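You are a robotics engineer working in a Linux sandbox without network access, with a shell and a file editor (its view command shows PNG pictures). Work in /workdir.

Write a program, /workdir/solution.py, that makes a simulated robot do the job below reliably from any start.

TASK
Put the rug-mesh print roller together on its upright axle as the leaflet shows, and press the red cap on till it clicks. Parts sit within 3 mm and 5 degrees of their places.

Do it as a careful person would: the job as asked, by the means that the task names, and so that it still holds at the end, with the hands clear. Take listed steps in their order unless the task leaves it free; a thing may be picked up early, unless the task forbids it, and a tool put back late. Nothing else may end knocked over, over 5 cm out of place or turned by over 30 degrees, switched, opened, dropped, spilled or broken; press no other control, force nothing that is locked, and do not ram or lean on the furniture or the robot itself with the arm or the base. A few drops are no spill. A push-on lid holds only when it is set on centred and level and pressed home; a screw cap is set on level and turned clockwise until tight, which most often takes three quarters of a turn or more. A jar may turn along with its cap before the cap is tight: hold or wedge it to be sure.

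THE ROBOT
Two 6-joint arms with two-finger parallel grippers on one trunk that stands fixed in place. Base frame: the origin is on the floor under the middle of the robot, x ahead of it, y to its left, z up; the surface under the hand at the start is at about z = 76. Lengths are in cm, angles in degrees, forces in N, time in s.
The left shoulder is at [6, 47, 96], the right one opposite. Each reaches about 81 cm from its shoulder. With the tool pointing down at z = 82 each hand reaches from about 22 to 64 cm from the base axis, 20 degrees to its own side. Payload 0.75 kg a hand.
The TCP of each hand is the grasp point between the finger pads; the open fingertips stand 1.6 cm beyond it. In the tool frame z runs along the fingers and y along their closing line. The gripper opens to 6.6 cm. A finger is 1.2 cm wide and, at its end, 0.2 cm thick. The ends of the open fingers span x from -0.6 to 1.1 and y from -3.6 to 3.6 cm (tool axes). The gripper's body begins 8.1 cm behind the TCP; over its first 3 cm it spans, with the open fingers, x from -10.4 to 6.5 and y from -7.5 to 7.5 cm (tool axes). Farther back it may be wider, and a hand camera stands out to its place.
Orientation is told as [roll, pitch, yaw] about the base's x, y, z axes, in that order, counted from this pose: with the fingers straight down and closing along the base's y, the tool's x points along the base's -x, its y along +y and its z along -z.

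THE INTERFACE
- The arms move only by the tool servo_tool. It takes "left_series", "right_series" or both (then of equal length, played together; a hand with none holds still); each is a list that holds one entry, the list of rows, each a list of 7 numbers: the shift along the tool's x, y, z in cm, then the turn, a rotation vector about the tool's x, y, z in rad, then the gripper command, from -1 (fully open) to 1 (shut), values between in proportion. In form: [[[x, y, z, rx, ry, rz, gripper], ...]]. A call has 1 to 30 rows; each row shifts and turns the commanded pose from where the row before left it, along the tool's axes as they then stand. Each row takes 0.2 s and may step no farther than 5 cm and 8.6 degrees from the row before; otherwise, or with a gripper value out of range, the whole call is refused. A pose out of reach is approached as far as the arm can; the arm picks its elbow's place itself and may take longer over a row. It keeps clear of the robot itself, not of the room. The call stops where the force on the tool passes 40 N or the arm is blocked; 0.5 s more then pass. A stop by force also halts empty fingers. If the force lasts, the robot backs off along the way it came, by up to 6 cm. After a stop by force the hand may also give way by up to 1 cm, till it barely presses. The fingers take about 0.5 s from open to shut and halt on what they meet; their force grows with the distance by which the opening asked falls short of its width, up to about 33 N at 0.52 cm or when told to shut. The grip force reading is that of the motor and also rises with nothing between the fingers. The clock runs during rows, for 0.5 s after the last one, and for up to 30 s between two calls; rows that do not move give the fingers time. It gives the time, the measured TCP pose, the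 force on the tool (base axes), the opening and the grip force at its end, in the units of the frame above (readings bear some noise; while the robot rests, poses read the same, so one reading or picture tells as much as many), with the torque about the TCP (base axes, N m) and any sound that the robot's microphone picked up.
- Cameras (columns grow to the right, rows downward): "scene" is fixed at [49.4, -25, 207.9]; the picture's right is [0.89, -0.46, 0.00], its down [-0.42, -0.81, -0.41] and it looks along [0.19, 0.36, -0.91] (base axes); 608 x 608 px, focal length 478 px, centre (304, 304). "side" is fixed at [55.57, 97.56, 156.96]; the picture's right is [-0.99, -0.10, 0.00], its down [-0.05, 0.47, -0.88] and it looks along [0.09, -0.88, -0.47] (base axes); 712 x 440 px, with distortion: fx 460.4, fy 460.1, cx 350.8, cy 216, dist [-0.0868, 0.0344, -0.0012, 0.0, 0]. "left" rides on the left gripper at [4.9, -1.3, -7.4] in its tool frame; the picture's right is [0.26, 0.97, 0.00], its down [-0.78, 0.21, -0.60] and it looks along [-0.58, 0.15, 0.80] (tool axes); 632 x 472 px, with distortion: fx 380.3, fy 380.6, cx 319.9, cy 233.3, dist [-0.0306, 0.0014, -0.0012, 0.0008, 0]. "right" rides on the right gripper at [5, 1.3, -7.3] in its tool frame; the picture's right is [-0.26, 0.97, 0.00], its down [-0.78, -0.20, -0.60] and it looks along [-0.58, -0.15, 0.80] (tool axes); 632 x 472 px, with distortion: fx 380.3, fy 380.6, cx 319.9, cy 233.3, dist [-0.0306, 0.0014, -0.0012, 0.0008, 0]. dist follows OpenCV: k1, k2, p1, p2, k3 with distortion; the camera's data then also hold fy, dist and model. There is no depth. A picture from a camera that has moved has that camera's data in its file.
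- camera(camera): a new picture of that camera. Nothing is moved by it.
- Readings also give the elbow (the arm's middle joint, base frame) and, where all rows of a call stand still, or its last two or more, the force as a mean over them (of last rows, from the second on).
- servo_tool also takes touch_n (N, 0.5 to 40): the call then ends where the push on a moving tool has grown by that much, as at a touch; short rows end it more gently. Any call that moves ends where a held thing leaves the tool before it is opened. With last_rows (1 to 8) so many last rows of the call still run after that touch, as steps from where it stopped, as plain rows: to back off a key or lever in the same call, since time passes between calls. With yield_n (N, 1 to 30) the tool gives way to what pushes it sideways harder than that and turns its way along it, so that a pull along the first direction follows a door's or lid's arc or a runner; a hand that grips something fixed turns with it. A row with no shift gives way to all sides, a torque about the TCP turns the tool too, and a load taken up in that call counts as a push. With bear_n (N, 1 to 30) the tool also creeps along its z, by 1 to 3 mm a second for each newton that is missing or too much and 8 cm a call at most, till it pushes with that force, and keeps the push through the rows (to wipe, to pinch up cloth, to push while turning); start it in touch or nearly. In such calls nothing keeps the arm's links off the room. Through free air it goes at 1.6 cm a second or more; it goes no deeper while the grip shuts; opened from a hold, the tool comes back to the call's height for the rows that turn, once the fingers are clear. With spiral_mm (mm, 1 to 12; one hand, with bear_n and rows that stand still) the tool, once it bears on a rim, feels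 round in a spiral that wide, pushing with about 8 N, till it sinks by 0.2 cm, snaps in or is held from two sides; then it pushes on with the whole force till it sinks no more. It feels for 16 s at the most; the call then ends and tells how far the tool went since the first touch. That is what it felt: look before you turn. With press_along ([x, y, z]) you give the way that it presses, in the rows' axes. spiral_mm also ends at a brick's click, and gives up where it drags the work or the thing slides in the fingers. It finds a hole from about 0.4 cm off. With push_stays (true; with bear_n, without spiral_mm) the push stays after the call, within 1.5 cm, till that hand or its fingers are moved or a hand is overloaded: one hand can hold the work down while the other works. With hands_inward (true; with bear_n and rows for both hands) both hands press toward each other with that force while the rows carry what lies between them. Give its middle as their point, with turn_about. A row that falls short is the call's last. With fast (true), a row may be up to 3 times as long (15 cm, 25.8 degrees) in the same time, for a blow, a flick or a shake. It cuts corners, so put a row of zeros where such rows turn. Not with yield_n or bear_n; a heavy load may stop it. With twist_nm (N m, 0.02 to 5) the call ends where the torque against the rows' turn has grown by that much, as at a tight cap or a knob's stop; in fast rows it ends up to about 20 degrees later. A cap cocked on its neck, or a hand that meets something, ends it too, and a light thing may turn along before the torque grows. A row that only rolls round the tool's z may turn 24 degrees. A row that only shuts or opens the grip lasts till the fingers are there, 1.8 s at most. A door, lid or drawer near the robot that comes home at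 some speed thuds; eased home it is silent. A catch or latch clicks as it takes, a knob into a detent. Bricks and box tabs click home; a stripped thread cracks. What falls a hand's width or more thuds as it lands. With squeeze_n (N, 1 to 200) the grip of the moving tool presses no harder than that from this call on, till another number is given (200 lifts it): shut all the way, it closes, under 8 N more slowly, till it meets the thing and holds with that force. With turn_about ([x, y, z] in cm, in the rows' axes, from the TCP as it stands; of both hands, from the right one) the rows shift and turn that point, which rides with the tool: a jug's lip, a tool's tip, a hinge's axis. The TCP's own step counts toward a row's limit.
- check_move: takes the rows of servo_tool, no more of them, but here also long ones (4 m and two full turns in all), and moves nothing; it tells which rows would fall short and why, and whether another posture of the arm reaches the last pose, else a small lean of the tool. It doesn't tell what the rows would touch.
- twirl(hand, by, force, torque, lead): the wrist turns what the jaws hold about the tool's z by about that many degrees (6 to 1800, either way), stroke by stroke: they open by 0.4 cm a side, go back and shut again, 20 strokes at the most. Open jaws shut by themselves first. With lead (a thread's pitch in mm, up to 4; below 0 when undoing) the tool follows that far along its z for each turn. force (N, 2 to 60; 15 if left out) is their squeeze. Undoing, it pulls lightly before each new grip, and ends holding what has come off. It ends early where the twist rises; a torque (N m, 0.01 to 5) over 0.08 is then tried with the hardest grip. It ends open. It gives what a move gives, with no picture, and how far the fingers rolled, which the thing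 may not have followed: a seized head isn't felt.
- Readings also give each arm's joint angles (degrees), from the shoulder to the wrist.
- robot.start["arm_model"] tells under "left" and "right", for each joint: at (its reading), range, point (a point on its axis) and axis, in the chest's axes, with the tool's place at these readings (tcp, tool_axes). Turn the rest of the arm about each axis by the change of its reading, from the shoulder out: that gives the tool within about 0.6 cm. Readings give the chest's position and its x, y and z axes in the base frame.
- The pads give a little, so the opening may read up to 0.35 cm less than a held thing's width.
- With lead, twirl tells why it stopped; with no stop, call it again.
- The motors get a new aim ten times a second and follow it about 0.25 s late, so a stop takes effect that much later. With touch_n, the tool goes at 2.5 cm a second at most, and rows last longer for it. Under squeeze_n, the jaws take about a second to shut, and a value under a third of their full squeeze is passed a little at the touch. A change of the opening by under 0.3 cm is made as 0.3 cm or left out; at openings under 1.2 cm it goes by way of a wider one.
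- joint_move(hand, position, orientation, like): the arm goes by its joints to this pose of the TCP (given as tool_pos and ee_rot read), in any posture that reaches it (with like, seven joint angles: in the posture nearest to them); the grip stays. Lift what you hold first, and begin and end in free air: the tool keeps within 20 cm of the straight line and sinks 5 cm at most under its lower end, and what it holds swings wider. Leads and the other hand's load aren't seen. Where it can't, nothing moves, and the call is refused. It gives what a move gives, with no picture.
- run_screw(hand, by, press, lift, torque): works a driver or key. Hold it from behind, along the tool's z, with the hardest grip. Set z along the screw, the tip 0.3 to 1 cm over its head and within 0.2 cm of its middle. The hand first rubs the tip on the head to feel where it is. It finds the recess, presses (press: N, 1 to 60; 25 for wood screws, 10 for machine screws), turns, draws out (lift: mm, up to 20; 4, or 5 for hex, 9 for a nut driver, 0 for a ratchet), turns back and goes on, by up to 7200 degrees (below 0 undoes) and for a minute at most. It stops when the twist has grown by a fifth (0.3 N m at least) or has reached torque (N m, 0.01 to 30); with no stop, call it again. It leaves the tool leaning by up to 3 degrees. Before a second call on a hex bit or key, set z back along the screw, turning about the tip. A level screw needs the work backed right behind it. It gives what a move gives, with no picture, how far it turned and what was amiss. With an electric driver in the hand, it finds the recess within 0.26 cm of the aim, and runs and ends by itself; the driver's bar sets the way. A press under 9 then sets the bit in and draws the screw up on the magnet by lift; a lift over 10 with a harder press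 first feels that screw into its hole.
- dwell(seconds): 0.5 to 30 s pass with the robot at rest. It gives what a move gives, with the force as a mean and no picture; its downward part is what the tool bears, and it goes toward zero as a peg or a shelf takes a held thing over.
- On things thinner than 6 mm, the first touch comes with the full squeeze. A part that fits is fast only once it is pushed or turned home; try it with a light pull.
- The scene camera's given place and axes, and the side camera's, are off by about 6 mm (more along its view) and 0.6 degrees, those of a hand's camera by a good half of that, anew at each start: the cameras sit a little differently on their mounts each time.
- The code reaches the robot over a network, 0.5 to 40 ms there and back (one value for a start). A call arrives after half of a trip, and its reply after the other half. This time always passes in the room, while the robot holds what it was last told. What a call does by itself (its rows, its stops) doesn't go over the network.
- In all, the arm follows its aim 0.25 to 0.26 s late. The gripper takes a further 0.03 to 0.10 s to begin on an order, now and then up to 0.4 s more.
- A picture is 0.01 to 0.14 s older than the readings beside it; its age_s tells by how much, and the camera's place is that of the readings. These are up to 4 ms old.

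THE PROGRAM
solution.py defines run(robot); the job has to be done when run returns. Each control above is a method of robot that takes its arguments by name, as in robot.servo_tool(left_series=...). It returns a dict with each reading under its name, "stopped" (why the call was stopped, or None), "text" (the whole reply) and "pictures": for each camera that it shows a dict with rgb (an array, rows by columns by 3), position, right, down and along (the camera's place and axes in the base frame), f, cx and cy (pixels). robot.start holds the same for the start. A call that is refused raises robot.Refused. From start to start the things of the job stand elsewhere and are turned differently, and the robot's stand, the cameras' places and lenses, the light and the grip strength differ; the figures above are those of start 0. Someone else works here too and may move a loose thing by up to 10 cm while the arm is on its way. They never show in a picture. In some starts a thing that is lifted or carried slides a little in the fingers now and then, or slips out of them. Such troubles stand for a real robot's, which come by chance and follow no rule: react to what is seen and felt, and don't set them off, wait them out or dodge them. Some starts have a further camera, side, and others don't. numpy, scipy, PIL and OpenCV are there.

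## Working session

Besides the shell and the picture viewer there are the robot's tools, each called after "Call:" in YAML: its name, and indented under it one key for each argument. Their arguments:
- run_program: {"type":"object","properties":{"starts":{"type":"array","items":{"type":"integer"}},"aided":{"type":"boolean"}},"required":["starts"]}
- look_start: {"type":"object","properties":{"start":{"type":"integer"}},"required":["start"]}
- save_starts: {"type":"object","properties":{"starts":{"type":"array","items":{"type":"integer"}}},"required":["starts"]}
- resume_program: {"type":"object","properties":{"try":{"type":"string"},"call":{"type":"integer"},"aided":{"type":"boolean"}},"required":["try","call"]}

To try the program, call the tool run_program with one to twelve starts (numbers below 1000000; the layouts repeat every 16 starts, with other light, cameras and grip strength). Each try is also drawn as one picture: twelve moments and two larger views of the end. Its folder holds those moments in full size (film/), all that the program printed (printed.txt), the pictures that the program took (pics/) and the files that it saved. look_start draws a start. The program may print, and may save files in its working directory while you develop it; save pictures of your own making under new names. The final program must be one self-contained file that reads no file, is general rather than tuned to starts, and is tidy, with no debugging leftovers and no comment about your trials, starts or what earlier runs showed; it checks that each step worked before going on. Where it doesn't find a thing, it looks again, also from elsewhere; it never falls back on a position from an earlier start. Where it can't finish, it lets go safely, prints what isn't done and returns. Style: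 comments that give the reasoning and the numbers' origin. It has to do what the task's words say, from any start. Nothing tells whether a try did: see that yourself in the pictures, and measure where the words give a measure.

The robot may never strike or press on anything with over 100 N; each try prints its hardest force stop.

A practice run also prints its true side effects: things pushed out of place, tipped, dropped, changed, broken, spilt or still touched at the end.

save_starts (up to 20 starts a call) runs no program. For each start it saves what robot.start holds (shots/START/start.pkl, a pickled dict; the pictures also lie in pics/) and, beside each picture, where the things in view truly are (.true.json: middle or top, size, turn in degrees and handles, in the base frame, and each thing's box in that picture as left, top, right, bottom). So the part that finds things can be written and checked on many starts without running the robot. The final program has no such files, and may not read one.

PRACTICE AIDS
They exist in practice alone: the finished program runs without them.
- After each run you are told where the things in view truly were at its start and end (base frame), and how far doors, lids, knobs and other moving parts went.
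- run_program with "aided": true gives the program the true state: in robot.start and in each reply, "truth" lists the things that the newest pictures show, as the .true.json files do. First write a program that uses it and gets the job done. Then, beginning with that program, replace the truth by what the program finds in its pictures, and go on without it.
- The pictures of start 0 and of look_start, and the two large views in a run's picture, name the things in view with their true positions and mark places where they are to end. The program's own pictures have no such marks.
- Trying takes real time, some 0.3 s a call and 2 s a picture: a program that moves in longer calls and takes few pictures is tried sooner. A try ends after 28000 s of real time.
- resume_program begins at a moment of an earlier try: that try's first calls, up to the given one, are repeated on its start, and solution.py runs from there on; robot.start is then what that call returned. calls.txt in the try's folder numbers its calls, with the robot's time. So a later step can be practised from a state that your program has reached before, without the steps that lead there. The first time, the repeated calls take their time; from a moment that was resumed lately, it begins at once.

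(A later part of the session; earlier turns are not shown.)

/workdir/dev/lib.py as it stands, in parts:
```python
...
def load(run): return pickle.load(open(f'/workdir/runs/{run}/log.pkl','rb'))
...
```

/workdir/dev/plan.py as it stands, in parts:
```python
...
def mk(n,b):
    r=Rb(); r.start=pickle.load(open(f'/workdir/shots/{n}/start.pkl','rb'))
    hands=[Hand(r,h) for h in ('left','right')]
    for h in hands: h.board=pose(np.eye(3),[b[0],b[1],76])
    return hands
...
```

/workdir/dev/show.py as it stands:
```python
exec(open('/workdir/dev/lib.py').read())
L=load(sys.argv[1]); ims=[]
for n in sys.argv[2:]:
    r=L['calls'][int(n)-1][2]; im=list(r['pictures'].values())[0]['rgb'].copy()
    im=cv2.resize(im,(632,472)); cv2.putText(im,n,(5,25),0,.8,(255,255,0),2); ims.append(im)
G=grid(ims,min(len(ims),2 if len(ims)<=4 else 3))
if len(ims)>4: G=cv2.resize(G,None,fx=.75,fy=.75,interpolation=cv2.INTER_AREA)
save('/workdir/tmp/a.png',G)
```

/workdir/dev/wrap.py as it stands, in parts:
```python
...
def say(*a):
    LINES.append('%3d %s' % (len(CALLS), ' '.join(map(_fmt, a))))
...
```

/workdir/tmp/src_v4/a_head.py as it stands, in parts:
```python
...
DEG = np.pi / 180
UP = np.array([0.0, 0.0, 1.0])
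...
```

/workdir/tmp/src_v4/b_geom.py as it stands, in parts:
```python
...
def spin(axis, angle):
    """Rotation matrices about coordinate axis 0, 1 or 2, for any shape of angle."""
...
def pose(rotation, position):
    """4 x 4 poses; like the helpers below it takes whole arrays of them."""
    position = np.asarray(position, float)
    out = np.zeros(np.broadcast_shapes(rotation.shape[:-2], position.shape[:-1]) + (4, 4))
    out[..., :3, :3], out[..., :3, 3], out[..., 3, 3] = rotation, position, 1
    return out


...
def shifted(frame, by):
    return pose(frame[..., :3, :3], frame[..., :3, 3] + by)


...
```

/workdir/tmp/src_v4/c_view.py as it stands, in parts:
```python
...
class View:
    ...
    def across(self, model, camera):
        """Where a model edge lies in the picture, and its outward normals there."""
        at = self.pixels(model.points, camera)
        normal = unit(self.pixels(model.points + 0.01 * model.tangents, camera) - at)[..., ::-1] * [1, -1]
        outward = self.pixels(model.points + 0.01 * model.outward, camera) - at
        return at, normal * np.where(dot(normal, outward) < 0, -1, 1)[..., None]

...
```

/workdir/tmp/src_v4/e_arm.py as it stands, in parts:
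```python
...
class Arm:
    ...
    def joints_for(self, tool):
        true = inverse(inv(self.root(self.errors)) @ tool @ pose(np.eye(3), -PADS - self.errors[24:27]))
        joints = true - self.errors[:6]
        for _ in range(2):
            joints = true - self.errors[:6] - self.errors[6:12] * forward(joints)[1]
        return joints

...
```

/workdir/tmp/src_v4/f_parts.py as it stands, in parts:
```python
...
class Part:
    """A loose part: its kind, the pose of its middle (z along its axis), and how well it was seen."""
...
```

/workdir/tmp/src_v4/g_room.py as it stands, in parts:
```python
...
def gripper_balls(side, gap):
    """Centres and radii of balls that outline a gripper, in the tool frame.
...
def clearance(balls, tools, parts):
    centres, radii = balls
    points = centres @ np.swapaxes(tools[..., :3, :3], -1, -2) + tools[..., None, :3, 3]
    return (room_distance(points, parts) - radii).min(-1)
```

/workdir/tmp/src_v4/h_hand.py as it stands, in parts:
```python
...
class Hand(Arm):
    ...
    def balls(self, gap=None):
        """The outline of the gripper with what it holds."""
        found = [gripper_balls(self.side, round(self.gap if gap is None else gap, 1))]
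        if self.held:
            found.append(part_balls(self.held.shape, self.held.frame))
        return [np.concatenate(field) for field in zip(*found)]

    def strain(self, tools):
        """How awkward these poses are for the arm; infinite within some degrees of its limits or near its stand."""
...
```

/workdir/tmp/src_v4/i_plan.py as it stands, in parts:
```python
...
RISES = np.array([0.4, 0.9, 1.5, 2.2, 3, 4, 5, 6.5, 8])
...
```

Call:
run_program:
  starts: [96,97,100,101,102,104,105,106,107,111]

```text
start 96: the program ran to its end; ended at 973 s after 788 calls; force stops 0; side effects: none; picture: runs/013_start96/film.png
truly, at the start (base frame, cm): roller end disc middle [49.7, 19.9, 77.3], turned -86.0 degrees; wooden roller core middle [38.9, 2.5, 79.9], turned 146.0 degrees; mesh roller sleeve middle [35.7, 14.5, 79.9], turned 132.0 degrees; roller end disc middle [49.4, 1.6, 77.3], turned -95.0 degrees; red axle cap middle [46.1, -18.0, 77.6], turned 160.0 degrees; roller frame middle [44.0, 0.2, 82.0], turned -90.0 degrees; roller project board middle [41.5, 5.0, 79.5], turned -90.0 degrees; brayer roller middle [60.0, -31.5, 77.5], turned to 0.3 degrees (shut 0.0, open 360.0); rug grip mesh middle [61.9, 32.6, 76.1], its own corners [[59.6, 35.9, 76.1], [58.5, 30.5, 76.1], [64.6, 29.2, 76.1], [65.7, 34.7, 76.1]], 100% lying open; brayer middle [59.5, -38.1, 77.1], turned 86.0 degrees
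truly, at the end (base frame, cm): roller end disc middle [44.0, 8.5, 79.1], turned -101.0 degrees; wooden roller core middle [44.0, 8.4, 82.5], turned 159.0 degrees; mesh roller sleeve middle [44.0, 8.5, 82.5], turned 134.0 degrees; roller end disc middle [49.4, 1.6, 77.3], turned -95.0 degrees; red axle cap middle [46.1, -18.0, 77.6], turned 160.0 degrees; brayer middle [59.5, -38.1, 77.1], turned 86.0 degrees; brayer roller middle [60.0, -31.5, 77.5], turned to 0.3 degrees (shut 0.0, open 360.0); sponge middle [59.5, 44.0, 77.4]; roller project board middle [41.5, 5.0, 79.5], turned -90.0 degrees; rug grip mesh middle [61.9, 32.6, 76.1], its own corners [[59.6, 35.9, 76.1], [58.5, 30.5, 76.1], [64.6, 29.2, 76.1], [65.7, 34.7, 76.1]], 100% lying open; roller frame middle [44.0, 0.1, 82.0], turned -90.0 degrees
truly, parts that move: brayer roller turns from 0 (shut) to 360 (open) degrees: 0.3 at the start, 0.3 to 0.3 on the way, 0.3 at the end; white paint flip lid turns from 0 (shut) to 160 (open) degrees: -0 at the start, -0 to -0 on the way, -0 at the end; teal paint flip lid turns from 0 (shut) to 160 (open) degrees: -0 at the start, -0 to -0 on the way, -0 at the end
Trying again: no way to grip the disc
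Trying again: no way to grip the disc
Trying again: no way to grip the disc
Trying again: no way to grip the disc
Trying again: no way to grip the disc
Trying again: no way to grip the disc
Trying again: no way to grip the disc
Trying again: no way to grip the disc
Trying again: no way to grip the disc
Trying again: no way to grip the disc
Not on the axle: disc, cap
788 calls 788 pics 207 real 1428.48 cpu 166.13

start 97: the program ran to its end; ended at 482 s after 437 calls; force stops 0; side effects: none; picture: runs/013_start97/film.png
truly, at the start (base frame, cm): roller end disc middle [45.4, 12.7, 77.3], turned 100.0 degrees; wooden roller core middle [32.7, -3.4, 79.9], turned -169.0 degrees; mesh roller sleeve middle [30.2, 16.2, 79.4], turned -106.0 degrees; roller end disc middle [39.6, -18.6, 77.3], turned 90.0 degrees; red axle cap middle [47.2, -12.9, 77.6], turned 2.0 degrees; roller frame middle [44.0, 0.2, 82.0], turned -90.0 degrees; roller project board middle [41.5, 5.0, 79.5], turned -90.0 degrees; rug grip mesh middle [61.9, 32.6, 76.1], its own corners [[59.6, 35.9, 76.1], [58.5, 30.4, 76.1], [64.6, 29.2, 76.1], [65.7, 34.7, 76.1]], 100% lying open
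truly, at the end (base frame, cm): roller end disc middle [43.8, 8.6, 85.9], turned 138.0 degrees; wooden roller core middle [43.9, 8.6, 82.5], turned -148.0 degrees; mesh roller sleeve middle [43.9, 8.5, 82.5], turned -19.0 degrees; roller end disc middle [43.9, 8.7, 79.1], turned 65.0 degrees; red axle cap middle [43.8, 8.6, 87.1], turned -58.0 degrees; brayer middle [59.5, -38.1, 77.1], turned 86.0 degrees; sponge middle [59.5, 44.0, 77.4]; brayer roller middle [60.0, -31.5, 77.5], turned to 0.3 degrees (shut 0.0, open 360.0); roller project board middle [41.5, 5.0, 79.5], turned -90.0 degrees
truly, parts that move: brayer roller turns from 0 (shut) to 360 (open) degrees: 0.3 at the start, 0.3 to 0.3 on the way, 0.3 at the end; teal paint flip lid turns from 0 (shut) to 160 (open) degrees: -0 at the start, -0 to -0 on the way, -0 at the end; sepia ink pad lid turns from 0 (shut) to 170 (open) degrees: -0 at the start, -0 to -0 on the way, -0 at the end
The roller is together and its cap has clicked.
437 calls 437 pics 76 real 854.01 cpu 52.26

start 100: the program ran to its end; ended at 491 s after 428 calls; force stops 0; side effects: none; picture: runs/013_start100/film.png
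truly, at the start (base frame, cm): roller end disc middle [50.4, 6.9, 77.3], turned -134.0 degrees; wooden roller core middle [52.2, -8.6, 79.0], turned -139.0 degrees; mesh roller sleeve middle [52.3, 20.0, 79.0], turned -56.0 degrees; roller end disc middle [30.8, 4.0, 76.9], turned 95.0 degrees; red axle cap middle [33.6, -4.1, 77.6], turned 90.0 degrees; roller frame middle [44.0, -9.8, 82.0], turned -90.0 degrees; roller project board middle [41.5, -5.0, 79.5], turned -90.0 degrees; rug grip mesh middle [61.9, 22.6, 76.1], its own corners [[59.6, 25.9, 76.1], [58.5, 20.5, 76.1], [64.6, 19.2, 76.1], [65.7, 24.7, 76.1]], 100% lying open; sponge middle [59.5, 34.0, 77.4]
truly, at the end (base frame, cm): roller end disc middle [44.0, -1.5, 85.9], turned -127.0 degrees; wooden roller core middle [44.0, -1.5, 82.5], turned -127.0 degrees; mesh roller sleeve middle [44.1, -1.4, 82.5], turned -78.0 degrees; roller end disc middle [44.0, -1.5, 79.1], turned -156.0 degrees; red axle cap middle [44.0, -1.5, 87.1], turned 75.0 degrees; roller frame middle [44.0, -9.8, 82.0], turned -90.0 degrees; sponge middle [59.5, 34.0, 77.4]; brayer roller middle [60.0, -41.5, 77.5], turned to 0.3 degrees (shut 0.0, open 360.0); brayer middle [59.5, -48.1, 77.1], turned 86.0 degrees
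truly, parts that move: brayer roller turns from 0 (shut) to 360 (open) degrees: 0.3 at the start, 0.3 to 0.3 on the way, 0.3 at the end; teal paint flip lid turns from 0 (shut) to 160 (open) degrees: -0 at the start, -0 to -0 on the way, -0 at the end; white paint flip lid turns from 0 (shut) to 160 (open) degrees: -0 at the start, -0 to -0 on the way, -0 at the end
The roller is together and its cap has clicked.
428 calls 428 pics 74 real 877.84 cpu 51.17

start 101: the program ran to its end; ended at 481 s after 451 calls; force stops 0; side effects: none; picture: runs/013_start101/film.png
truly, at the start (base frame, cm): roller end disc middle [52.5, 18.0, 76.4], turned 83.0 degrees; wooden roller core middle [45.5, 13.8, 79.9], turned -151.0 degrees; mesh roller sleeve middle [35.9, 13.2, 79.9], turned 108.0 degrees; roller end disc middle [50.8, 3.3, 77.2], turned -139.0 degrees; red axle cap middle [34.2, -10.9, 77.6], turned -43.0 degrees; roller frame middle [44.0, 0.2, 82.0], turned -90.0 degrees; roller project board middle [41.5, 5.0, 79.5], turned -90.0 degrees; brayer roller middle [60.0, -31.5, 77.5], turned to 0.3 degrees (shut 0.0, open 360.0); rug grip mesh middle [61.9, 32.6, 76.1], its own corners [[59.6, 35.9, 76.1], [58.5, 30.5, 76.1], [64.6, 29.2, 76.1], [65.7, 34.7, 76.1]], 100% lying open; sponge middle [59.5, 44.0, 77.4]
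truly, at the end (base frame, cm): roller end disc middle [44.0, 8.5, 85.9], turned 52.0 degrees; wooden roller core middle [44.0, 8.5, 82.5], turned -149.0 degrees; mesh roller sleeve middle [44.0, 8.4, 82.5], turned 109.0 degrees; roller end disc middle [44.0, 8.5, 79.1], turned 138.0 degrees; red axle cap middle [44.0, 8.5, 87.1], turned -20.0 degrees; brayer middle [59.5, -38.1, 77.1], turned 86.0 degrees; brayer roller middle [60.0, -31.5, 77.5], turned to 0.3 degrees (shut 0.0, open 360.0); sponge middle [59.5, 44.0, 77.4]; rug grip mesh middle [61.9, 32.6, 76.1], its own corners [[59.6, 35.9, 76.1], [58.5, 30.5, 76.1], [64.6, 29.2, 76.1], [65.7, 34.7, 76.1]], 100% lying open; roller frame middle [44.0, 0.1, 82.0], turned -90.0 degrees; roller project board middle [41.5, 5.0, 79.5], turned -90.0 degrees
truly, parts that move: brayer roller turns from 0 (shut) to 360 (open) degrees: 0.3 at the start, 0.3 to 0.3 on the way, 0.3 at the end; white paint flip lid turns from 0 (shut) to 160 (open) degrees: -0 at the start, -0 to -0 on the way, -0 at the end; teal paint flip lid turns from 0 (shut) to 160 (open) degrees: -0 at the start, -0 to -0 on the way, -0 at the end
The roller is together and its cap has clicked.
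451 calls 451 pics 75 real 804.46 cpu 45.95

start 102: the program ran to its end; ended at 473 s after 417 calls; force stops 0; side effects: none; picture: runs/013_start102/film.png
truly, at the start (base frame, cm): roller end disc middle [47.5, 6.0, 76.4], turned 69.0 degrees; wooden roller core middle [35.3, 11.7, 79.9], turned 92.0 degrees; mesh roller sleeve middle [44.7, -7.7, 79.9], turned 28.0 degrees; roller end disc middle [30.8, 5.9, 77.3], turned -15.0 degrees; red axle cap middle [29.3, -18.4, 77.6], turned -29.0 degrees; roller frame middle [39.0, -4.8, 82.0], turned -90.0 degrees; roller project board middle [36.5, 0.0, 79.5], turned -90.0 degrees; brayer roller middle [55.0, -36.5, 77.5], turned to 0.3 degrees (shut 0.0, open 360.0)
truly, at the end (base frame, cm): roller end disc middle [39.1, 3.6, 79.1], turned 37.0 degrees; wooden roller core middle [39.2, 3.5, 82.5], turned 81.0 degrees; mesh roller sleeve middle [39.2, 3.4, 82.5], turned 55.0 degrees; roller end disc middle [39.2, 3.5, 85.9], turned -7.0 degrees; red axle cap middle [39.2, 3.5, 87.1], turned -21.0 degrees; brayer roller middle [55.0, -36.5, 77.5], turned to 0.3 degrees (shut 0.0, open 360.0); brayer middle [54.5, -43.1, 77.1], turned 86.0 degrees; sponge middle [54.5, 39.0, 77.4]; roller frame middle [39.1, -4.8, 82.0], turned -90.0 degrees; rug grip mesh middle [56.9, 27.6, 76.1], its own corners [[54.6, 30.9, 76.1], [53.5, 25.4, 76.1], [59.6, 24.2, 76.1], [60.7, 29.7, 76.1]], 100% lying open
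truly, parts that move: brayer roller turns from 0 (shut) to 360 (open) degrees: 0.3 at the start, 0.3 to 0.3 on the way, 0.3 at the end; white paint flip lid turns from 0 (shut) to 160 (open) degrees: -0 at the start, -0 to -0 on the way, -0 at the end; teal paint flip lid turns from 0 (shut) to 160 (open) degrees: -0 at the start, -0 to -0 on the way, -0 at the end
The roller is together and its cap has clicked.
417 calls 417 pics 73 real 819.34 cpu 53.96

start 104: the program ran to its end; ended at 487 s after 445 calls; force stops 0; side effects: none; picture: runs/013_start104/film.png
truly, at the start (base frame, cm): roller end disc middle [49.3, 8.0, 77.3], turned -112.0 degrees; wooden roller core middle [39.4, 2.5, 79.9], turned 12.0 degrees; mesh roller sleeve middle [46.9, 17.2, 79.9], turned -127.0 degrees; roller end disc middle [32.0, -1.6, 77.1], turned -140.0 degrees; red axle cap middle [39.0, -12.3, 77.6], turned -38.0 degrees; roller frame middle [44.0, -9.8, 82.0], turned -90.0 degrees; roller project board middle [41.5, -5.0, 79.5], turned -90.0 degrees; rug grip mesh middle [61.9, 22.6, 76.1], its own corners [[59.6, 25.9, 76.1], [58.5, 20.4, 76.1], [64.6, 19.2, 76.1], [65.7, 24.7, 76.1]], 100% lying open; brayer roller middle [60.0, -41.5, 77.5], turned to 0.3 degrees (shut 0.0, open 360.0); sponge middle [59.5, 34.0, 77.4]
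truly, at the end (base frame, cm): roller end disc middle [44.0, -1.4, 79.1], turned -120.0 degrees; wooden roller core middle [43.9, -1.4, 82.5], turned 5.0 degrees; mesh roller sleeve middle [43.9, -1.4, 82.5], turned -149.0 degrees; roller end disc middle [44.0, -1.4, 85.9], turned 126.0 degrees; red axle cap middle [44.0, -1.5, 87.1], turned -4.0 degrees; roller frame middle [44.0, -9.8, 82.0], turned -90.0 degrees; sponge middle [59.5, 34.0, 77.4]; brayer roller middle [60.0, -41.5, 77.5], turned to 0.3 degrees (shut 0.0, open 360.0); brayer middle [59.5, -48.1, 77.1], turned 86.0 degrees; roller project board middle [41.5, -5.0, 79.5], turned -90.0 degrees
truly, parts that move: brayer roller turns from 0 (shut) to 360 (open) degrees: 0.3 at the start, 0.3 to 0.3 on the way, 0.3 at the end; white paint flip lid turns from 0 (shut) to 160 (open) degrees: -0 at the start, -0 to -0 on the way, -0 at the end; teal paint flip lid turns from 0 (shut) to 160 (open) degrees: -0 at the start, -0 to -0 on the way, -0 at the end
The roller is together and its cap has clicked.
445 calls 445 pics 79 real 831.35 cpu 51.31

start 105: the program ran to its end; ended at 481 s after 426 calls; force stops 0; side effects: none; picture: runs/013_start105/film.png
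truly, at the start (base frame, cm): roller end disc middle [50.1, 19.6, 77.3], turned 21.0 degrees; wooden roller core middle [35.6, 9.0, 79.9], turned 82.0 degrees; mesh roller sleeve middle [40.3, 17.9, 79.9], turned -179.0 degrees; roller end disc middle [49.1, -6.3, 77.3], turned -68.0 degrees; red axle cap middle [42.3, -20.9, 76.7], turned 126.0 degrees; roller frame middle [44.0, 0.2, 82.0], turned -90.0 degrees; roller project board middle [41.5, 5.0, 79.5], turned -90.0 degrees; rug grip mesh middle [61.9, 32.6, 76.1], its own corners [[59.6, 35.9, 76.1], [58.5, 30.4, 76.1], [64.6, 29.2, 76.1], [65.7, 34.7, 76.1]], 100% lying open
truly, at the end (base frame, cm): roller end disc middle [44.0, 8.5, 85.9], turned 6.0 degrees; wooden roller core middle [44.0, 8.5, 82.5], turned 80.0 degrees; mesh roller sleeve middle [43.9, 8.5, 82.5], turned 174.0 degrees; roller end disc middle [44.0, 8.5, 79.1], turned -114.0 degrees; red axle cap middle [43.9, 8.5, 87.1], turned -92.0 degrees; sponge middle [59.5, 44.0, 77.4]; brayer middle [59.5, -38.1, 77.1], turned 86.0 degrees; brayer roller middle [60.0, -31.5, 77.5], turned to 0.3 degrees (shut 0.0, open 360.0); roller frame middle [44.0, 0.2, 82.0], turned -90.0 degrees
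truly, parts that move: brayer roller turns from 0 (shut) to 360 (open) degrees: 0.3 at the start, 0.3 to 0.3 on the way, 0.3 at the end; teal paint flip lid turns from 0 (shut) to 160 (open) degrees: -0 at the start, -0 to -0 on the way, -0 at the end; white paint flip lid turns from 0 (shut) to 160 (open) degrees: -0 at the start, -0 to -0 on the way, -0 at the end; sepia ink pad lid turns from 0 (shut) to 170 (open) degrees: -0 at the start, -0 to -0 on the way, -0 at the end
The roller is together and its cap has clicked.
426 calls 426 pics 74 real 801.64 cpu 48.83

start 106: the program ran to its end; ended at 476 s after 419 calls; force stops 0; side effects: none; picture: runs/013_start106/film.png
truly, at the start (base frame, cm): roller end disc middle [34.0, -20.1, 77.3], turned 155.0 degrees; wooden roller core middle [44.8, 4.0, 79.9], turned -21.0 degrees; mesh roller sleeve middle [29.6, -14.0, 79.9], turned -85.0 degrees; roller end disc middle [26.2, -4.1, 76.9], turned 67.0 degrees; red axle cap middle [35.4, 2.2, 77.6], turned 43.0 degrees; roller frame middle [39.0, -4.8, 82.0], turned -90.0 degrees; roller project board middle [36.5, 0.0, 79.5], turned -90.0 degrees; brayer roller middle [55.0, -36.5, 77.5], turned to 0.3 degrees (shut 0.0, open 360.0); brayer middle [54.5, -43.1, 77.1], turned 86.0 degrees; gear stamp middle [66.5, -35.5, 77.3], turned -86.0 degrees; clock stamp middle [66.0, -43.0, 77.3], turned -97.0 degrees
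truly, at the end (base frame, cm): roller end disc middle [39.0, 3.5, 79.1], turned 125.0 degrees; wooden roller core middle [39.0, 3.4, 82.5], turned -29.0 degrees; mesh roller sleeve middle [39.0, 3.5, 82.5], turned -76.0 degrees; roller end disc middle [39.0, 3.4, 85.9], turned 150.0 degrees; red axle cap middle [39.0, 3.5, 87.1], turned 88.0 degrees; brayer roller middle [55.0, -36.5, 77.5], turned to 0.3 degrees (shut 0.0, open 360.0); brayer middle [54.5, -43.1, 77.1], turned 86.0 degrees; sponge middle [54.5, 39.0, 77.4]; roller frame middle [39.0, -4.9, 82.0], turned -90.0 degrees; rug grip mesh middle [56.9, 27.6, 76.1], its own corners [[54.6, 30.9, 76.1], [53.5, 25.4, 76.1], [59.6, 24.2, 76.1], [60.7, 29.7, 76.1]], 100% lying open
truly, parts that move: brayer roller turns from 0 (shut) to 360 (open) degrees: 0.3 at the start, 0.3 to 0.3 on the way, 0.3 at the end; white paint flip lid turns from 0 (shut) to 160 (open) degrees: -0 at the start, -0 to -0 on the way, -0 at the end; teal paint flip lid turns from 0 (shut) to 160 (open) degrees: -0 at the start, -0 to -0 on the way, -0 at the end
The roller is together and its cap has clicked.
419 calls 419 pics 73 real 803.34 cpu 49.87

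start 107: the program ran to its end; ended at 462 s after 410 calls; force stops 0; side effects: none; picture: runs/013_start107/film.png
truly, at the start (base frame, cm): roller end disc middle [31.4, 19.4, 77.0], turned -103.0 degrees; wooden roller core middle [39.8, 4.0, 79.9], turned 175.0 degrees; mesh roller sleeve middle [33.3, -9.7, 79.9], turned -72.0 degrees; roller end disc middle [38.2, 13.3, 77.3], turned 151.0 degrees; red axle cap middle [31.0, -15.8, 76.7], turned -180.0 degrees; roller frame middle [44.0, 0.2, 82.0], turned -90.0 degrees; roller project board middle [41.5, 5.0, 79.5], turned -90.0 degrees; brayer roller middle [60.0, -31.5, 77.5], turned to 0.3 degrees (shut 0.0, open 360.0)
truly, at the end (base frame, cm): roller end disc middle [44.0, 8.4, 85.9], turned 3.0 degrees; wooden roller core middle [44.0, 8.4, 82.5], turned 158.0 degrees; mesh roller sleeve middle [44.0, 8.4, 82.5], turned -48.0 degrees; roller end disc middle [44.0, 8.5, 79.1], turned 129.0 degrees; red axle cap middle [44.0, 8.5, 87.1], turned 60.0 degrees; brayer middle [59.5, -38.1, 77.1], turned 86.0 degrees; brayer roller middle [60.0, -31.5, 77.5], turned to 0.3 degrees (shut 0.0, open 360.0); sponge middle [59.5, 44.0, 77.4]; roller frame middle [44.0, 0.1, 82.0], turned -90.0 degrees; roller project board middle [41.5, 5.0, 79.5], turned -90.0 degrees; rug grip mesh middle [61.9, 32.6, 76.1], its own corners [[59.6, 35.9, 76.1], [58.5, 30.5, 76.1], [64.6, 29.2, 76.1], [65.7, 34.7, 76.1]], 100% lying open
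truly, parts that move: brayer roller turns from 0 (shut) to 360 (open) degrees: 0.3 at the start, 0.3 to 0.3 on the way, 0.3 at the end
The roller is together and its cap has clicked.
410 calls 410 pics 73 real 816.40 cpu 50.18

start 111: the program ran to its end; ended at 481 s after 427 calls; force stops 0; side effects: none; picture: runs/013_start111/film.png
truly, at the start (base frame, cm): roller end disc middle [46.6, -9.8, 77.0], turned -131.0 degrees; wooden roller core middle [51.8, 13.2, 77.7], turned -84.0 degrees; mesh roller sleeve middle [28.8, 8.7, 79.9], turned 34.0 degrees; roller end disc middle [33.8, 0.8, 77.3], turned 44.0 degrees; red axle cap middle [34.9, 6.0, 77.6], turned -137.0 degrees; roller frame middle [39.0, -4.8, 82.0], turned -90.0 degrees; roller project board middle [36.5, 0.0, 79.5], turned -90.0 degrees; rug grip mesh middle [56.9, 27.6, 76.1], its own corners [[54.6, 30.9, 76.1], [53.5, 25.4, 76.1], [59.6, 24.2, 76.1], [60.7, 29.7, 76.1]], 100% lying open; sponge middle [54.5, 39.0, 77.4]; brayer roller middle [55.0, -36.5, 77.5], turned to 0.3 degrees (shut 0.0, open 360.0)
truly, at the end (base frame, cm): roller end disc middle [39.0, 3.5, 85.9], turned -103.0 degrees; wooden roller core middle [39.0, 3.4, 82.5], turned 44.0 degrees; mesh roller sleeve middle [39.0, 3.5, 82.5], turned 44.0 degrees; roller end disc middle [39.0, 3.5, 79.1], turned 29.0 degrees; red axle cap middle [39.0, 3.5, 87.1], turned -144.0 degrees; sponge middle [54.5, 39.0, 77.4]; brayer roller middle [55.0, -36.5, 77.5], turned to 0.3 degrees (shut 0.0, open 360.0); roller frame middle [39.0, -4.8, 82.0], turned -90.0 degrees; brayer middle [54.5, -43.1, 77.1], turned 86.0 degrees; rug grip mesh middle [56.9, 27.6, 76.1], its own corners [[54.6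, 30.9, 76.1], [53.5, 25.4, 76.1], [59.6, 24.2, 76.1], [60.7, 29.7, 76.1]], 100% lying open
truly, parts that move: brayer roller turns from 0 (shut) to 360 (open) degrees: 0.3 at the start, 0.3 to 0.3 on the way, 0.3 at the end; white paint flip lid turns from 0 (shut) to 160 (open) degrees: -0 at the start, -0 to -0 on the way, -0 at the end; teal paint flip lid turns from 0 (shut) to 160 (open) degrees: -0 at the start, -0 to -0 on the way, -0 at the end
The roller is together and its cap has clicked.
427 calls 427 pics 74 real 838.86 cpu 51.51
```

```bash
cd /workdir && grep -v "^ *[0-9]* hold\|poised\|sight" runs/013_start96/notes.txt | cut -c1-330 | head -50; python dev/show.py 013_start96 11 23 26 29
```

```text
  5 board [40.61 5.65 76.00] 0.90
 20 cal left [0.98 0.91 0.85 0.91 0.86 0.78]
 29 cal left [0.98 0.91 0.85 0.90 0.86 0.78 0.89 0.74 0.76] tip [2.53 3.48 11.26] 0.83
 45 cal right [0.98 0.94 0.86 0.88 0.84 0.78]
 54 cal right [0.98 0.95 0.86 0.88 0.84 0.79 0.59 0.81 0.80] tip [2.54 3.48 11.28] 0.87
 54 stock (core [-2.60 -2.51 3.90] [-0.00 0.00 1.00] 0.91) (disc [8.26 14.94 1.25] [0.00 0.01 1.00] 0.90) (cap [4.63 -23.03 1.61] [-0.00 0.00 1.00] 0.83) (sleeve [-5.81 9.50 3.88] [0.01 0.01 1.00] 0.80) (disc [7.94 -3.43 1.29] [0.01 0.00 1.00] 0.78)
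 61 inspect left disc [7.86 -3.38 1.39] [0.02 -0.02 1.00] (0.83 0.83 0.83)
 67 inspect left disc [8.21 14.91 1.31] [-0.00 -0.01 1.00] (0.80 0.80 0.80)
 67 grasp disc left 1.30 5.30 [0.00 0.00 1.00] True
 73 pregrasp [-0.00 0.01 0.05] 0.77
 77 at grip [0.02 0.02 -0.02] [0.26 0.61 0.04]
 78 gap 3.76 32.10
 86 hover 0.00 0.00 [-0.00 0.33] [0.00 0.00 0.00]
 92 mouth [2.49 3.50 11.27] 0.79
110 sunk [0.11 -0.17 0.93] (-7.60 9.40 -1.20)
122 lowered [-0.08 0.04 0.05] (-7.40 6.50 4.10)
131 inspect left disc [2.49 3.51 3.11] [-0.00 0.00 1.00] (0.82 0.83 0.82)
131 seated? disc [-0.01 0.01 0.06] [-0.04 0.04]
137 inspect left core [-2.61 -2.48 3.90] [0.00 -0.00 1.00] (0.84 0.84 0.84)
137 grasp core left 0.02 4.80 [0.00 0.00 1.00] True
142 pregrasp [-0.05 0.03 0.07] 0.78
149 at grip [0.01 0.02 -0.05] [0.15 0.38 0.22]
150 gap 3.26 32.10
158 hover 0.00 0.00 [0.97 -0.18] [0.00 0.00 0.00]
164 mouth [2.45 3.54 11.28] 0.75
183 sunk [0.04 -0.04 0.83] (2.80 -3.70 1.50)
195 lowered [-0.03 0.01 -0.06] (-3.90 3.70 1.30)
204 inspect left core [2.49 3.51 6.49] [0.00 0.00 1.00] (0.82 0.82 0.82)
204 seated? core [-0.01 0.01 0.04] [0.25 0.09]
210 inspect left sleeve [-5.78 9.49 3.84] [-0.00 0.00 1.00] (0.75 0.75 0.75)
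210 grasp sleeve left 0.15 5.44 [0.00 0.00 1.00] True
216 pregrasp [-0.03 0.03 0.06] 0.70
223 at grip [-0.04 -0.07 0.02] [0.41 -0.06 0.42]
224 gap 3.98 12.40
232 hover 0.01 0.00 [-0.14 0.36] [0.00 0.00 0.00]
238 mouth [2.49 3.51 9.49] 0.78
269 hooked [-0.06 0.03 -0.62] [0.71 -0.71 0.00] (14.10 -12.40 0.60)
277 sunk [-0.11 0.11 1.50] (3.10 -3.70 2.70)
289 lowered [-0.03 -0.02 -0.01] (-8.50 10.00 0.10)
298 inspect left sleeve [2.50 3.48 6.52] [0.00 0.00 1.00] (0.77 0.77 0.77)
298 seated? sleeve [0.00 -0.02 0.12] [0.00 0.03]
298 TROUBLE no way to grip the disc
303 board [40.61 5.64 76.00] 0.92
318 cal left [0.99 0.97 0.93 0.95 0.81 0.66]
327 cal left [0.99 0.97 0.93 0.95 0.81 0.68 0.92 0.74 0.76] tip [2.51 3.43 11.27] 0.83
343 cal right [0.98 0.92 0.86 0.95 0.92 0.81]
352 cal right [0.98 0.91 0.86 0.94 0.92 0.81 0.55 0.92 0.77] tip [2.54 3.49 11.26] 0.82
352 stock (cap [4.62 -23.04 1.60] [0.01 -0.00 1.00] 0.82) (disc [7.92 -3.43 1.31] [0.01 0.01 1.00] 0.71)
352 TROUBLE no way to grip the disc
357 board [40.61 5.64 76.00] 0.92
```

View /workdir/runs/013_start96/film.png

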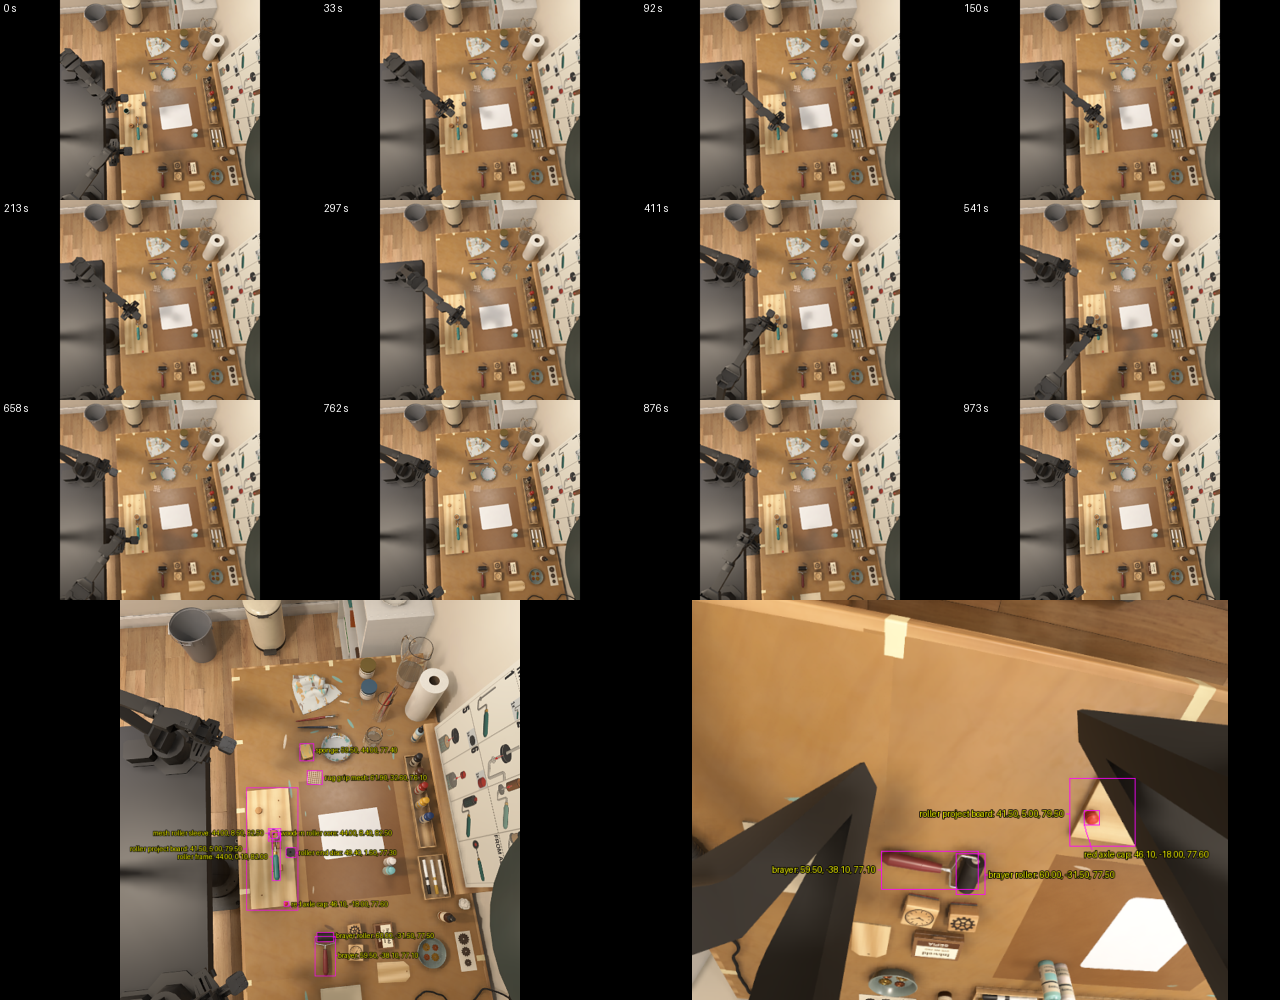

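```bash
cd /workdir && cat > dev/feas.py <<'EOF'
__name__='x'
exec(open('/workdir/dev/plan.py').read())
def explore(hands,part,others,minroom=-0.3,show=25):
    out=[]
    H=np.arange(0,360,5)*DEG
    for hand in hands:
        for lean in np.arange(-66,67,4)*DEG:
          for raised in (0,):
            hold=across(part.shape,lean,raised)
            tools=part.frame@pose(spin(2,H),np.zeros(3))@inv(hold)
            q=hand.joints_for(tools)/DEG
            ok=(q[:,2]>22)&(q[:,1]<75)&(abs(q[:,3])<105)&(q[:,4]>10)&(q[:,4]<124)&(abs(q[:,5])<168)
            for k in np.nonzero(ok)[0]:
                t=tools[k]; balls=gripper_balls(hand.side,2*part.shape.radius+.7)
                b2=(balls[0][balls[1]>0.03],balls[1][balls[1]>0.03])
                r0=clearance(b2,t,others)
                if r0<minroom: continue
                rs=[]
                for way in (UP,-t[:3,2]):
                    path=shifted(t,np.vstack([np.outer(RISES,way),RISES[-1]*way+np.outer([2,4,6],UP)]))
                    rs.append(clearance(balls,path,others).min())
                out.append((min(r0+.3,max(rs)),hand.name,lean/DEG,np.arctan2(-t[0,1],t[1,1])/DEG,r0,rs,q[k],float(hand.strain(t))))
    out.sort(key=lambda o:-o[0])
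    return out
if len(sys.argv)>1:
    hands=mk(0,[41.5,5]); part=Part('disc',pose(np.eye(3),[7.9,-3.4,1.3]))
    P=lambda k,c: Part(k,pose(np.eye(3),c))
    others=[P('core',[-2.6,-2.5,3.9]),P('disc',[8.2,14.9,1.3]),P('sleeve',[-5.8,9.5,3.9])]
    for name,oth in (('start',others),('no others',[]),('stack',[P('disc',[2.5,3.5,3.05]),P('sleeve',[2.5,3.5,6.4])])):
        out=[o for o in explore(hands,part,oth) if o[0]>.1]; print(name,len(out))
        for o in sorted(out,key=lambda o:-o[6][2])[:6]+[o for o in out if o[0]>.35][:14]: say(*o)
EOF
python dev/feas.py 1; python - <<'EOF'
import pickle
s=pickle.load(open('/workdir/shots/0/start.pkl','rb')); print(s['arm_model']['left']['range'])
EOF
```

```text
start 20
0.39 left 54.00 -105.00 0.29 (0.30 0.39) [-31.30 62.70 55.24 -62.00 61.58 105.39] 4.32
0.14 left 50.00 -105.00 -0.16 (-0.16 0.15) [-32.19 61.91 54.43 -56.98 60.78 101.20] 3.93
0.39 left 58.00 -110.00 0.14 (0.39 0.35) [-30.13 67.61 47.48 -63.48 68.91 107.16] inf
0.55 left 54.00 -110.00 0.46 (0.55 0.39) [-30.95 66.45 47.36 -59.08 67.80 104.03] inf
0.23 left -50.00 70.00 -0.07 (0.33 0.19) [-31.40 65.94 47.16 -54.69 66.96 -78.49] 4.09
0.52 left 50.00 -110.00 0.52 (0.52 0.41) [-31.84 65.54 46.87 -54.52 67.02 100.65] 4.51
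0.55 left 46.00 -115.00 0.58 (0.55 0.43) [-32.57 69.45 36.62 -48.04 73.53 96.66] inf
0.55 left 50.00 -115.00 0.52 (0.55 0.41) [-31.62 70.29 37.06 -52.34 73.98 99.44] inf
0.55 left 54.00 -115.00 0.46 (0.55 0.39) [-30.73 71.41 37.06 -56.54 74.76 102.00] inf
0.55 left 54.00 -110.00 0.46 (0.55 0.39) [-30.95 66.45 47.36 -59.08 67.80 104.03] inf
0.55 left -46.00 65.00 0.49 (0.55 0.43) [-32.11 69.81 36.89 -48.13 73.45 -82.54] inf
0.55 left -42.00 65.00 0.55 (0.55 0.45) [-33.10 69.13 36.22 -43.76 73.28 -85.44] inf
0.55 left 58.00 -115.00 0.40 (0.55 0.36) [-29.93 72.81 36.62 -60.63 75.82 104.28] inf
0.52 left 50.00 -110.00 0.52 (0.52 0.41) [-31.84 65.54 46.87 -54.52 67.02 100.65] 4.51
0.45 left 42.00 -115.00 0.26 (0.26 0.45) [-33.60 68.91 35.74 -43.64 73.46 93.69] inf
0.43 left -46.00 70.00 0.39 (0.39 0.43) [-32.33 65.16 46.47 -50.03 66.49 -82.02] 3.92
0.39 left 58.00 -110.00 0.14 (0.39 0.35) [-30.13 67.61 47.48 -63.48 68.91 107.16] inf
0.39 left 54.00 -105.00 0.29 (0.30 0.39) [-31.30 62.70 55.24 -62.00 61.58 105.39] 4.32
0.36 left -38.00 65.00 0.16 (0.16 0.36) [-34.15 68.76 35.08 -39.33 73.52 -88.47] inf
no others 21
0.39 left 54.00 -105.00 0.29 (0.30 0.39) [-31.30 62.70 55.24 -62.00 61.58 105.39] 4.32
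0.11 left -50.00 75.00 -0.07 (0.05 0.11) [-31.75 62.24 54.87 -57.27 60.69 -77.80] 3.49
0.14 left 50.00 -105.00 -0.16 (-0.16 0.15) [-32.19 61.91 54.43 -56.98 60.78 101.20] 3.93
0.39 left 58.00 -110.00 0.14 (0.39 0.35) [-30.13 67.61 47.48 -63.48 68.91 107.16] inf
0.55 left 54.00 -110.00 0.46 (0.55 0.39) [-30.95 66.45 47.36 -59.08 67.80 104.03] inf
0.23 left -50.00 70.00 -0.07 (0.33 0.19) [-31.40 65.94 47.16 -54.69 66.96 -78.49] 4.09
0.55 left 46.00 -115.00 0.58 (0.55 0.43) [-32.57 69.45 36.62 -48.04 73.53 96.66] inf
0.55 left 50.00 -115.00 0.52 (0.55 0.41) [-31.62 70.29 37.06 -52.34 73.98 99.44] inf
0.55 left 54.00 -115.00 0.46 (0.55 0.39) [-30.73 71.41 37.06 -56.54 74.76 102.00] inf
0.55 left 54.00 -110.00 0.46 (0.55 0.39) [-30.95 66.45 47.36 -59.08 67.80 104.03] inf
0.55 left -46.00 65.00 0.49 (0.55 0.43) [-32.11 69.81 36.89 -48.13 73.45 -82.54] inf
0.55 left -42.00 65.00 0.55 (0.55 0.45) [-33.10 69.13 36.22 -43.76 73.28 -85.44] inf
0.55 left 58.00 -115.00 0.40 (0.55 0.36) [-29.93 72.81 36.62 -60.63 75.82 104.28] inf
0.52 left 50.00 -110.00 0.52 (0.52 0.41) [-31.84 65.54 46.87 -54.52 67.02 100.65] 4.51
0.45 left 42.00 -115.00 0.26 (0.26 0.45) [-33.60 68.91 35.74 -43.64 73.46 93.69] inf
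0.43 left -46.00 70.00 0.39 (0.39 0.43) [-32.33 65.16 46.47 -50.03 66.49 -82.02] 3.92
0.39 left 58.00 -110.00 0.14 (0.39 0.35) [-30.13 67.61 47.48 -63.48 68.91 107.16] inf
0.39 left 54.00 -105.00 0.29 (0.30 0.39) [-31.30 62.70 55.24 -62.00 61.58 105.39] 4.32
0.36 left -38.00 65.00 0.16 (0.16 0.36) [-34.15 68.76 35.08 -39.33 73.52 -88.47] inf
stack 4
0.13 left -50.00 65.00 -0.09 (-0.06 0.13) [-31.18 70.79 37.12 -52.41 73.97 -79.84] inf
0.11 left 54.00 -115.00 0.04 (0.07 0.11) [-30.73 71.41 37.06 -56.54 74.76 102.00] inf
0.22 left 58.00 -115.00 0.13 (0.13 0.22) [-29.93 72.81 36.62 -60.63 75.82 104.28] inf
0.15 left 62.00 -115.00 -0.15 (0.24 0.03) [-29.20 74.48 35.73 -64.60 77.12 106.25] inf
[[-175.0, 175.0], [-104.0, 70.0], [0.0, 0.0], [2.0, 178.0], [-175.0, 175.0], [-105.0, 126.0], [-175.0, 175.0]]
```

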